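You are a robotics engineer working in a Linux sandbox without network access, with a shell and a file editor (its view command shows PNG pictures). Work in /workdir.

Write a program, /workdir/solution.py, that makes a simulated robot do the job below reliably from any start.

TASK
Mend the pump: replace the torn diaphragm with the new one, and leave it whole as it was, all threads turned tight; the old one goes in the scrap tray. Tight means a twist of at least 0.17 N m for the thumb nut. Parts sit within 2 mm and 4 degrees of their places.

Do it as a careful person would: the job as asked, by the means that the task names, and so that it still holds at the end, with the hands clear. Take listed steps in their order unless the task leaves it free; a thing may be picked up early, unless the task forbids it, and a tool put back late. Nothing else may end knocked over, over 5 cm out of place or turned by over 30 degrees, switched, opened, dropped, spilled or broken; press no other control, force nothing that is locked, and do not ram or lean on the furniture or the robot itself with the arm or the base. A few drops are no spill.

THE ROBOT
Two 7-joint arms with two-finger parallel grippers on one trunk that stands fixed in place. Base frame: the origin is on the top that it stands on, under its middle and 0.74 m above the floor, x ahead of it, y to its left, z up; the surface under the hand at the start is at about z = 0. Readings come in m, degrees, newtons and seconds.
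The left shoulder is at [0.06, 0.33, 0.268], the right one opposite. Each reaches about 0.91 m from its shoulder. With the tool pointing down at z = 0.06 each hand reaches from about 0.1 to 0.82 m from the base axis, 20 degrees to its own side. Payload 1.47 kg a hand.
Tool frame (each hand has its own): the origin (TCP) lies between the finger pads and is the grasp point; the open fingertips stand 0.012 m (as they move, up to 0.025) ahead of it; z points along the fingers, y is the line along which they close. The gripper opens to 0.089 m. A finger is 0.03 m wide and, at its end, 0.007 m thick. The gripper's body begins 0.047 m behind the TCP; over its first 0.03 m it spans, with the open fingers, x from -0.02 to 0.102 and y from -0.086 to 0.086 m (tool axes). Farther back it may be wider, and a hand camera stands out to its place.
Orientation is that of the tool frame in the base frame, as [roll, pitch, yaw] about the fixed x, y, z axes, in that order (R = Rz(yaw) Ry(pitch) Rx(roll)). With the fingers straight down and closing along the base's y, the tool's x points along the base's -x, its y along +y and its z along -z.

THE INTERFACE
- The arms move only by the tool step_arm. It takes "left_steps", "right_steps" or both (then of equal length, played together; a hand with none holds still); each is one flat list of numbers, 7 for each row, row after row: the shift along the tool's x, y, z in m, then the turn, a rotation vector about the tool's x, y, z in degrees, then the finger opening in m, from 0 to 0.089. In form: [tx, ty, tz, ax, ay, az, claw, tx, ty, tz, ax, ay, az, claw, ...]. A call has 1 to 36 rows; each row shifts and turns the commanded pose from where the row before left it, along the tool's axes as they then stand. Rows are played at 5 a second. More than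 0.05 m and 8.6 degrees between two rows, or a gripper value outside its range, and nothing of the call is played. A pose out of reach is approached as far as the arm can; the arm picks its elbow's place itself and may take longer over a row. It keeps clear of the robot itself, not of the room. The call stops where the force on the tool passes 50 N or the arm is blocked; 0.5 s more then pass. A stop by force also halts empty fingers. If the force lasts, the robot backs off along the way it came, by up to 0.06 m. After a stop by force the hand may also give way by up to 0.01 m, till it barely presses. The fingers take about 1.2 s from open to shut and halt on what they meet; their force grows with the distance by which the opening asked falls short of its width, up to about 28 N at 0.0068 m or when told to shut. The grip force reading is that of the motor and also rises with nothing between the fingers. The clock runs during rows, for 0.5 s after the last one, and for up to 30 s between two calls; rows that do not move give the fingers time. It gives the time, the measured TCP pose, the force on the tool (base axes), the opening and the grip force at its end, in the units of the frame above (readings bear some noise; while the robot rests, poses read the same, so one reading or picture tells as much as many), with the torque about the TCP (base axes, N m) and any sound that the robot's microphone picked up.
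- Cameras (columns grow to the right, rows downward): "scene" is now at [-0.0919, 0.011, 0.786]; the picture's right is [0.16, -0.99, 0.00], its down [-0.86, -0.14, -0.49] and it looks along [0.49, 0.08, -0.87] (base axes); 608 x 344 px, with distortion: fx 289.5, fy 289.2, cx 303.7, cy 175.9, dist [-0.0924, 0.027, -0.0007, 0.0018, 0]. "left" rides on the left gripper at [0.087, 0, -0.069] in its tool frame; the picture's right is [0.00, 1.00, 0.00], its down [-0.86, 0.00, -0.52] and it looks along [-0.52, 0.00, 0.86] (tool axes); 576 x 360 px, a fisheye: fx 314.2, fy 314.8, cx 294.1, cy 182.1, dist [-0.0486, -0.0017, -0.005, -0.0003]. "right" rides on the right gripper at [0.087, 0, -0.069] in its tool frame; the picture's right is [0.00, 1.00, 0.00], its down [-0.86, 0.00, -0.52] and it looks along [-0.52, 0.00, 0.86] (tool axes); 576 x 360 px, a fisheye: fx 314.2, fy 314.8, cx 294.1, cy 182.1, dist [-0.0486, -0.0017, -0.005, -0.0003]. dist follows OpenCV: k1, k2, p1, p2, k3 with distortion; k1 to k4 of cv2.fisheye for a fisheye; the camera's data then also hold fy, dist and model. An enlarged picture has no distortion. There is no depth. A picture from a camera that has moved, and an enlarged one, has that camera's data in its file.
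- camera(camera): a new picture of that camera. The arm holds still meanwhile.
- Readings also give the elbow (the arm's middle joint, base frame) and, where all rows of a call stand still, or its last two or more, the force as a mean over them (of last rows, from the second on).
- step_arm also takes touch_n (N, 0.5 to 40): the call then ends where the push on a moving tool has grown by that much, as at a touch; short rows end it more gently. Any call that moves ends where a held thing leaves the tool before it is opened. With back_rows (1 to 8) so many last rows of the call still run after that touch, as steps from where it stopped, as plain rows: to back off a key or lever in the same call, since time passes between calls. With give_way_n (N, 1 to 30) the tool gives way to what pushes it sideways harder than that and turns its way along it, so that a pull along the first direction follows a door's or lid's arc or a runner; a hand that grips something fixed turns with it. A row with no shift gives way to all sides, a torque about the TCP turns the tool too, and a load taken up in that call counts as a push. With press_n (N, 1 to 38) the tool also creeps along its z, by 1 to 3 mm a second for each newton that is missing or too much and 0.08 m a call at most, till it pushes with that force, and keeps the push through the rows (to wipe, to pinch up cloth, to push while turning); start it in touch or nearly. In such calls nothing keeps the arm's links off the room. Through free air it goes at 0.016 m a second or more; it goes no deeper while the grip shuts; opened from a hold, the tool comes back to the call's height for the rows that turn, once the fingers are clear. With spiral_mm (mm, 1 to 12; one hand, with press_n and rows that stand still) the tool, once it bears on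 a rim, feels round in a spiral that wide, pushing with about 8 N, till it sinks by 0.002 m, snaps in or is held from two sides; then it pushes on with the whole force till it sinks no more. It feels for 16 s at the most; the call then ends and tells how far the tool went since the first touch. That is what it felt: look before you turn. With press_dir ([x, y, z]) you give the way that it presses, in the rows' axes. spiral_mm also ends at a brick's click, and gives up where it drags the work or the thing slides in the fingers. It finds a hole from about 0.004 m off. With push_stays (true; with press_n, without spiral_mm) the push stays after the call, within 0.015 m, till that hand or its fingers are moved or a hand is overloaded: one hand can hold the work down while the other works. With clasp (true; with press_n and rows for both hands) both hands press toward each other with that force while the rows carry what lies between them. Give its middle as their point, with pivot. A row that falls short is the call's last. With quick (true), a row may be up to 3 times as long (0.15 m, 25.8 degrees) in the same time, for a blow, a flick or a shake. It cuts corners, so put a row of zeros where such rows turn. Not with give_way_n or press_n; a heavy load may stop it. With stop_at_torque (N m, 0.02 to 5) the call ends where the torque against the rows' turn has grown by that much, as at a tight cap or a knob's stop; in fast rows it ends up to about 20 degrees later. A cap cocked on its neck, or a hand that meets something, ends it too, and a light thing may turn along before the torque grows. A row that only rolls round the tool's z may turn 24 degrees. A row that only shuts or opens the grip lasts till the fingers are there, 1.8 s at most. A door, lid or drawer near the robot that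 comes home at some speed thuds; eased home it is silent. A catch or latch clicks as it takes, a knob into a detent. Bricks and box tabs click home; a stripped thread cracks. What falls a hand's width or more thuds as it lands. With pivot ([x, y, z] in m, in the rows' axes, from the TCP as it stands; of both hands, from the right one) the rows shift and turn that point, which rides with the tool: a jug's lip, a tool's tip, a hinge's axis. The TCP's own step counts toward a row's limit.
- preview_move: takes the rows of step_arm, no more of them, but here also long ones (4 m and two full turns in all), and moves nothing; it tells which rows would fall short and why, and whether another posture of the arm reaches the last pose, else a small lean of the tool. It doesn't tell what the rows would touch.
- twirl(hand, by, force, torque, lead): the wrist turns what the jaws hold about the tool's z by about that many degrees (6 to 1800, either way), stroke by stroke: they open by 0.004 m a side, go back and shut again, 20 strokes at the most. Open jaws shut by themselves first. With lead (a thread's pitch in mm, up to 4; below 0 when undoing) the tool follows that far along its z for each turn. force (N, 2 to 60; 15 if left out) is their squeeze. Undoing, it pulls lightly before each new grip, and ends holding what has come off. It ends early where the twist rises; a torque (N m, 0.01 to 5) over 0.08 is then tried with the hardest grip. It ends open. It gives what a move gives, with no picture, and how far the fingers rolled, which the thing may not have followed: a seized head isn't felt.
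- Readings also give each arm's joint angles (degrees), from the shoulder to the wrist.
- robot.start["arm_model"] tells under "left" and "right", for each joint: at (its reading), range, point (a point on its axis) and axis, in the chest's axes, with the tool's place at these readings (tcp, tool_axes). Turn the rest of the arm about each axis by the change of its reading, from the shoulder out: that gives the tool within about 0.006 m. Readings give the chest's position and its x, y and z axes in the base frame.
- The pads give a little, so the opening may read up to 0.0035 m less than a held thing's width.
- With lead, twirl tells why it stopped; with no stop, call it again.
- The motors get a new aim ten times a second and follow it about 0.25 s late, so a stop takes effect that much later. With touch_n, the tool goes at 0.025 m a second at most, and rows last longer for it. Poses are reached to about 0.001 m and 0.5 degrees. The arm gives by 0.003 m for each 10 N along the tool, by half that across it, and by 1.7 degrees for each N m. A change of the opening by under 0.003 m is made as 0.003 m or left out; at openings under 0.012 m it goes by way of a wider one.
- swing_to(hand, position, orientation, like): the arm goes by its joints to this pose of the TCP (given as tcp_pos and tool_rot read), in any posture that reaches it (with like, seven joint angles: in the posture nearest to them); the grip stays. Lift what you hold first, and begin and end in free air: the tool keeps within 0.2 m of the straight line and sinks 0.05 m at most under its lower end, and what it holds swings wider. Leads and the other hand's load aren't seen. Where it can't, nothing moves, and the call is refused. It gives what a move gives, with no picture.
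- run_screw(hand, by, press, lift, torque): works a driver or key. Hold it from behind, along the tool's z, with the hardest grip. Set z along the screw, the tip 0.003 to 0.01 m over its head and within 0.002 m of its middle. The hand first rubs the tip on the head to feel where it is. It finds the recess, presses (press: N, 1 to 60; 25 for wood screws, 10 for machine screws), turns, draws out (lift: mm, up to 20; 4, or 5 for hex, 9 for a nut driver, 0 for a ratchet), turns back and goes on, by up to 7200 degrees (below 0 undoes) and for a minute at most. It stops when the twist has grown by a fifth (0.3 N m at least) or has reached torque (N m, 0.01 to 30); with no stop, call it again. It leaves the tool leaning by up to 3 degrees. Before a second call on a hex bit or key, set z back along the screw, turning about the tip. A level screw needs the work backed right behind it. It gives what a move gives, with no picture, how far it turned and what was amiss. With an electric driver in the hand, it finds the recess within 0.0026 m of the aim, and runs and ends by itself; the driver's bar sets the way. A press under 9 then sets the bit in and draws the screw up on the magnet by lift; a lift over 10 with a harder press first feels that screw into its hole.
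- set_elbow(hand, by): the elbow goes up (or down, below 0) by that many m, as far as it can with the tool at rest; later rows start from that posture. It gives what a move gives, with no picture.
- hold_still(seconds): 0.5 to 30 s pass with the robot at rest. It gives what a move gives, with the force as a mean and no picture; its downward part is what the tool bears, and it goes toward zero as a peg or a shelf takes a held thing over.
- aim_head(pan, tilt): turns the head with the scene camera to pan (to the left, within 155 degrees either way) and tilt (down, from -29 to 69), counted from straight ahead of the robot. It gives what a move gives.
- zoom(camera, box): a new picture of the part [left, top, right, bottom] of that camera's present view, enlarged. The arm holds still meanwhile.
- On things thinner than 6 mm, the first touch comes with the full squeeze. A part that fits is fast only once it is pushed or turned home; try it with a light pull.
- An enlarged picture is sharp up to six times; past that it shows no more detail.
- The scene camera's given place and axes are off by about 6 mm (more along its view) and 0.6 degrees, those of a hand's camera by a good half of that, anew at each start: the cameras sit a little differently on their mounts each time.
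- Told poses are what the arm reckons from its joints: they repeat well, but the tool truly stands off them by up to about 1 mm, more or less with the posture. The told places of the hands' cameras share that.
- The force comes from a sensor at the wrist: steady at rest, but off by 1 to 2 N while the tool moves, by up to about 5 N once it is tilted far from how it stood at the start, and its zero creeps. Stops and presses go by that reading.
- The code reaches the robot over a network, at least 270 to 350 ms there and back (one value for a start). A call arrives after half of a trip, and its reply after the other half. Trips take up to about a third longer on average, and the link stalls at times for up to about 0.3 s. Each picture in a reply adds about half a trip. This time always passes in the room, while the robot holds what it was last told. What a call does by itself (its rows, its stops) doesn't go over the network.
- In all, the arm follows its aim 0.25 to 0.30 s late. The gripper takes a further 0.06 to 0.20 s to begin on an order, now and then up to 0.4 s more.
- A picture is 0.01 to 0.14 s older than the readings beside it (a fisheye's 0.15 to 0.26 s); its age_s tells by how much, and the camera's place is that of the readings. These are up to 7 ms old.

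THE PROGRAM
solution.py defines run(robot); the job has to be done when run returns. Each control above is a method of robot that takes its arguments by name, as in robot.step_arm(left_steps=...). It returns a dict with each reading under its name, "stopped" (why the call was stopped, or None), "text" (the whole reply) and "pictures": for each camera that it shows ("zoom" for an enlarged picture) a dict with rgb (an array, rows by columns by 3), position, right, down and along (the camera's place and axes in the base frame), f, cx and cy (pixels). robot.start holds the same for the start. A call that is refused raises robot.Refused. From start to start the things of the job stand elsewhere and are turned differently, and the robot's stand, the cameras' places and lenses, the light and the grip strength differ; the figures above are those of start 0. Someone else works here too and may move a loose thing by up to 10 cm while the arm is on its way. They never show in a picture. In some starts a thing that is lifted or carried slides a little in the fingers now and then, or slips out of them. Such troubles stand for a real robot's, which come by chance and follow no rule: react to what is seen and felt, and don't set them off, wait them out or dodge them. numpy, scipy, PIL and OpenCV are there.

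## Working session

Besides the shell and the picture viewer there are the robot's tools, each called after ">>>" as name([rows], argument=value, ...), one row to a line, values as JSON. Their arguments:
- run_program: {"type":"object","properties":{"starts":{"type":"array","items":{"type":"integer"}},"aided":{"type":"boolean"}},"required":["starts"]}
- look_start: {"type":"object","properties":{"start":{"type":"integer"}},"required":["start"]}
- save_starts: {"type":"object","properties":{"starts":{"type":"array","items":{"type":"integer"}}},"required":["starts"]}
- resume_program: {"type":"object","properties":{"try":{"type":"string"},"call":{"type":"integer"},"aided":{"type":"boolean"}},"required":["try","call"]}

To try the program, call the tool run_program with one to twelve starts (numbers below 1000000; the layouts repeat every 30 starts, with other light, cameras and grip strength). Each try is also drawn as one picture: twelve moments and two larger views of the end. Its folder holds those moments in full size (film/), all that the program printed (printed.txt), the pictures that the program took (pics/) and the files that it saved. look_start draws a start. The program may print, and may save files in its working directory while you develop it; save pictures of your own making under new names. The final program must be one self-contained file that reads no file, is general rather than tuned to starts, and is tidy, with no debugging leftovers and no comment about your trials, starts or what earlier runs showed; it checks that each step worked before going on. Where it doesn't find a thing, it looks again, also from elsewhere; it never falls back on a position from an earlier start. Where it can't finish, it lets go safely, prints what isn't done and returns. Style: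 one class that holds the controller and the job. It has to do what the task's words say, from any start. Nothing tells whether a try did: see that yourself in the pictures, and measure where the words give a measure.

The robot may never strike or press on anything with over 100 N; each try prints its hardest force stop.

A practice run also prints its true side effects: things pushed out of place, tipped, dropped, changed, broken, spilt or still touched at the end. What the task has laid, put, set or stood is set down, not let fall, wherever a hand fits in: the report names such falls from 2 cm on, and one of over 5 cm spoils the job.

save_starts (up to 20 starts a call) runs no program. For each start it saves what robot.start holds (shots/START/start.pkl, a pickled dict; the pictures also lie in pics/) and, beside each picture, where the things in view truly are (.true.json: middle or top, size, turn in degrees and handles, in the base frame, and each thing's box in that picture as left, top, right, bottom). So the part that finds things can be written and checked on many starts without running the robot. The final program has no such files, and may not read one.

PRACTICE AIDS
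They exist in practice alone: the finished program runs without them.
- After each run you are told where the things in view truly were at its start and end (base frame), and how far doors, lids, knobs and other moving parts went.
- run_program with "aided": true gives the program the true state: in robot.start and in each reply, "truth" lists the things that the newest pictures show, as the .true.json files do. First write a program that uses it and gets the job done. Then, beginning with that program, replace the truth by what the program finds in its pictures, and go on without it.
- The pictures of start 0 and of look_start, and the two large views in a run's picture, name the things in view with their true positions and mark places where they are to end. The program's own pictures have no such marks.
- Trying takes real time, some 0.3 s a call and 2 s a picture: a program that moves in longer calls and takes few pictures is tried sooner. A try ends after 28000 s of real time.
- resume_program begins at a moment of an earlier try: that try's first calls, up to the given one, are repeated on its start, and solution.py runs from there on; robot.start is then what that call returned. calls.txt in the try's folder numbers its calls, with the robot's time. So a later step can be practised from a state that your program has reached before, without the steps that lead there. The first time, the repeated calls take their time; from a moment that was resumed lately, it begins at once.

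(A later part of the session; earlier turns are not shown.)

View /tmp/ends.png

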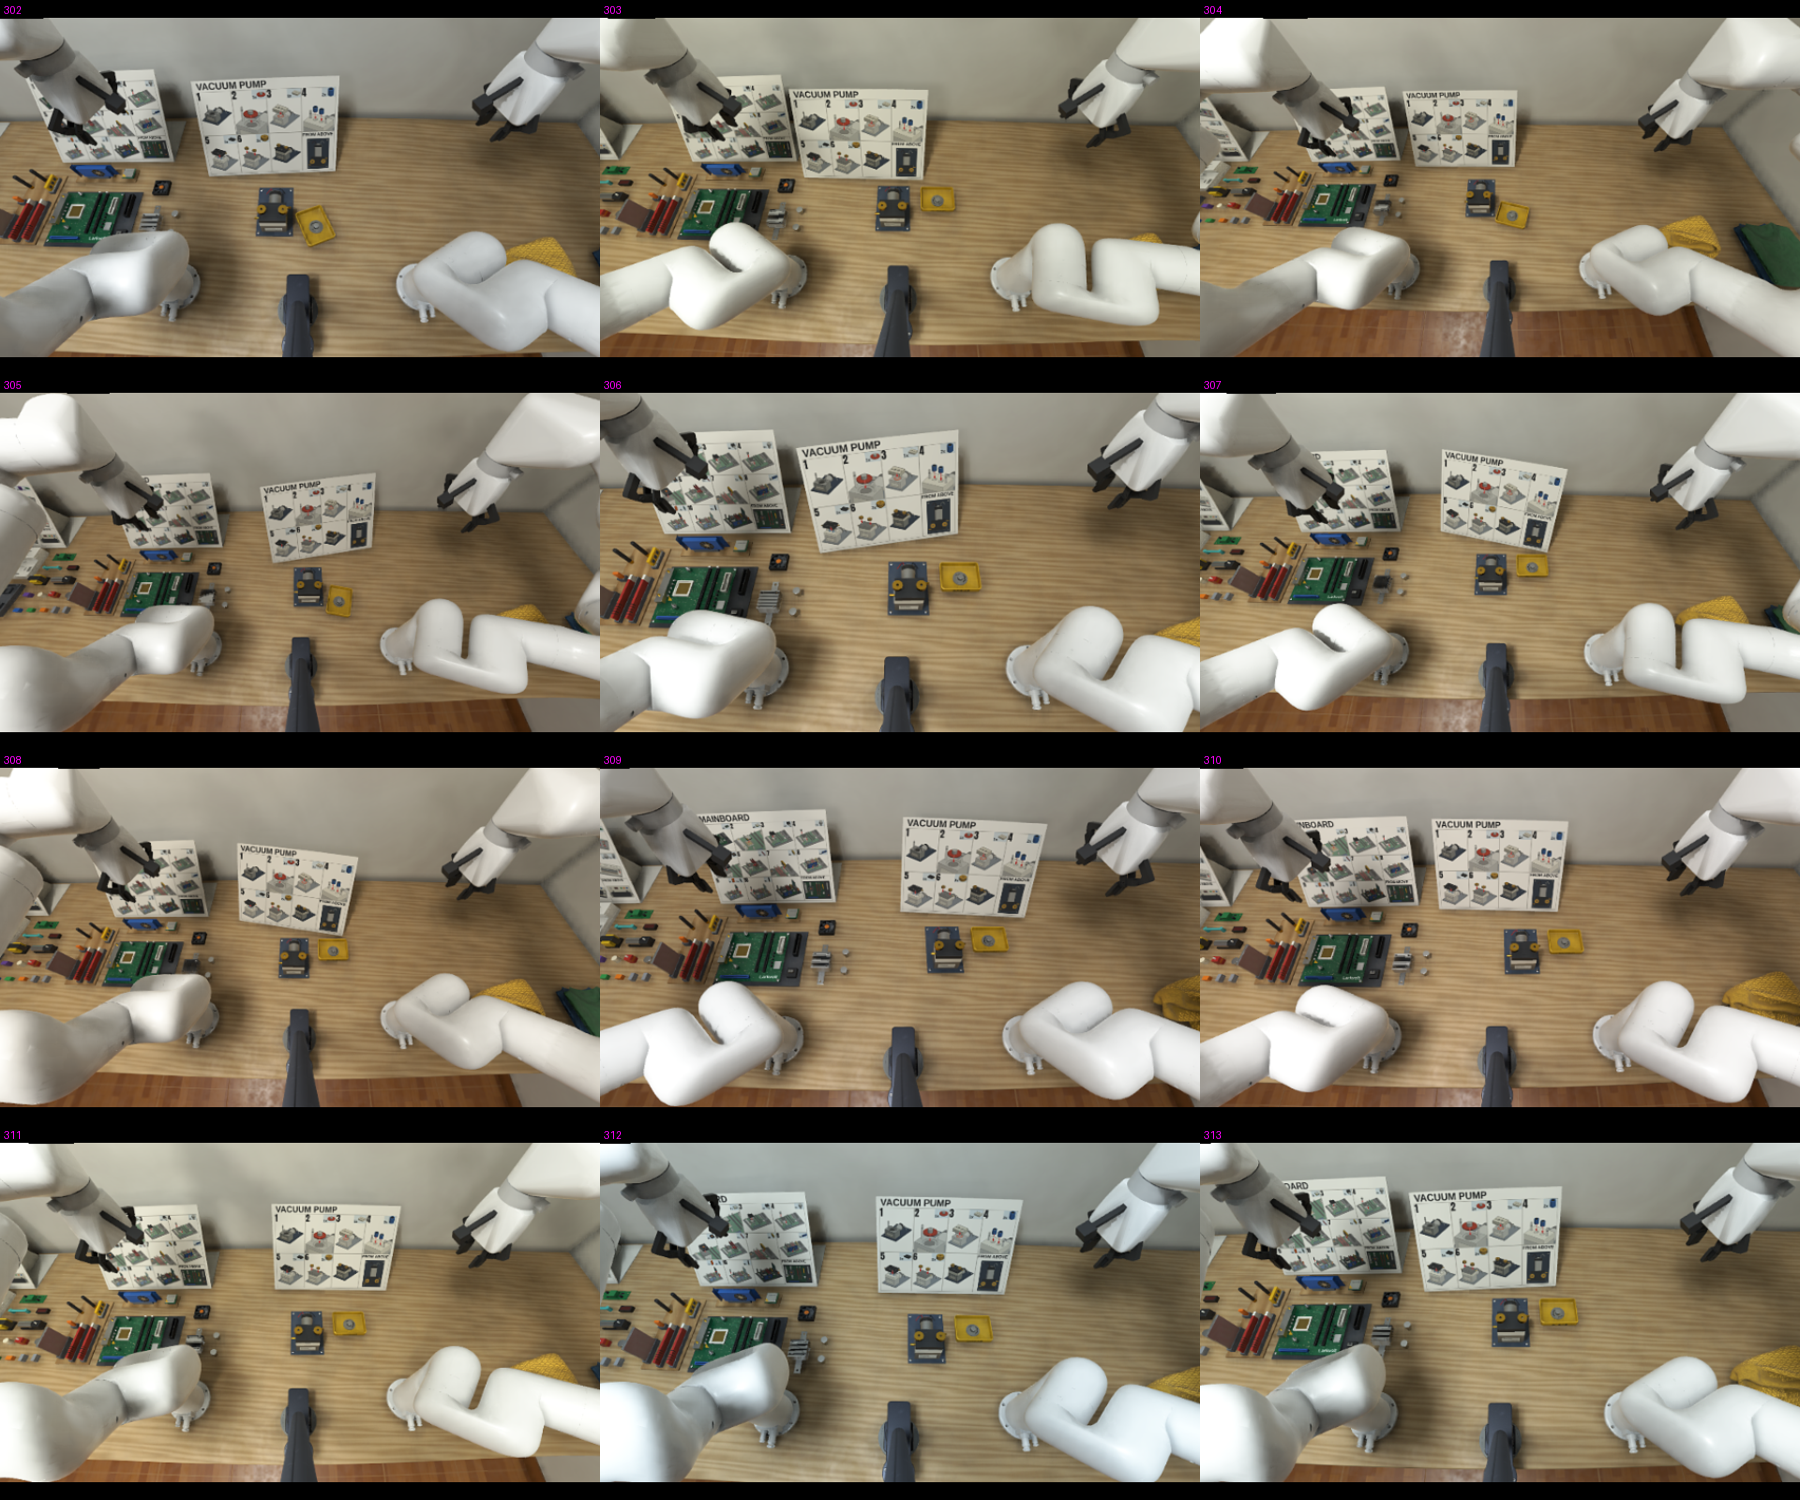

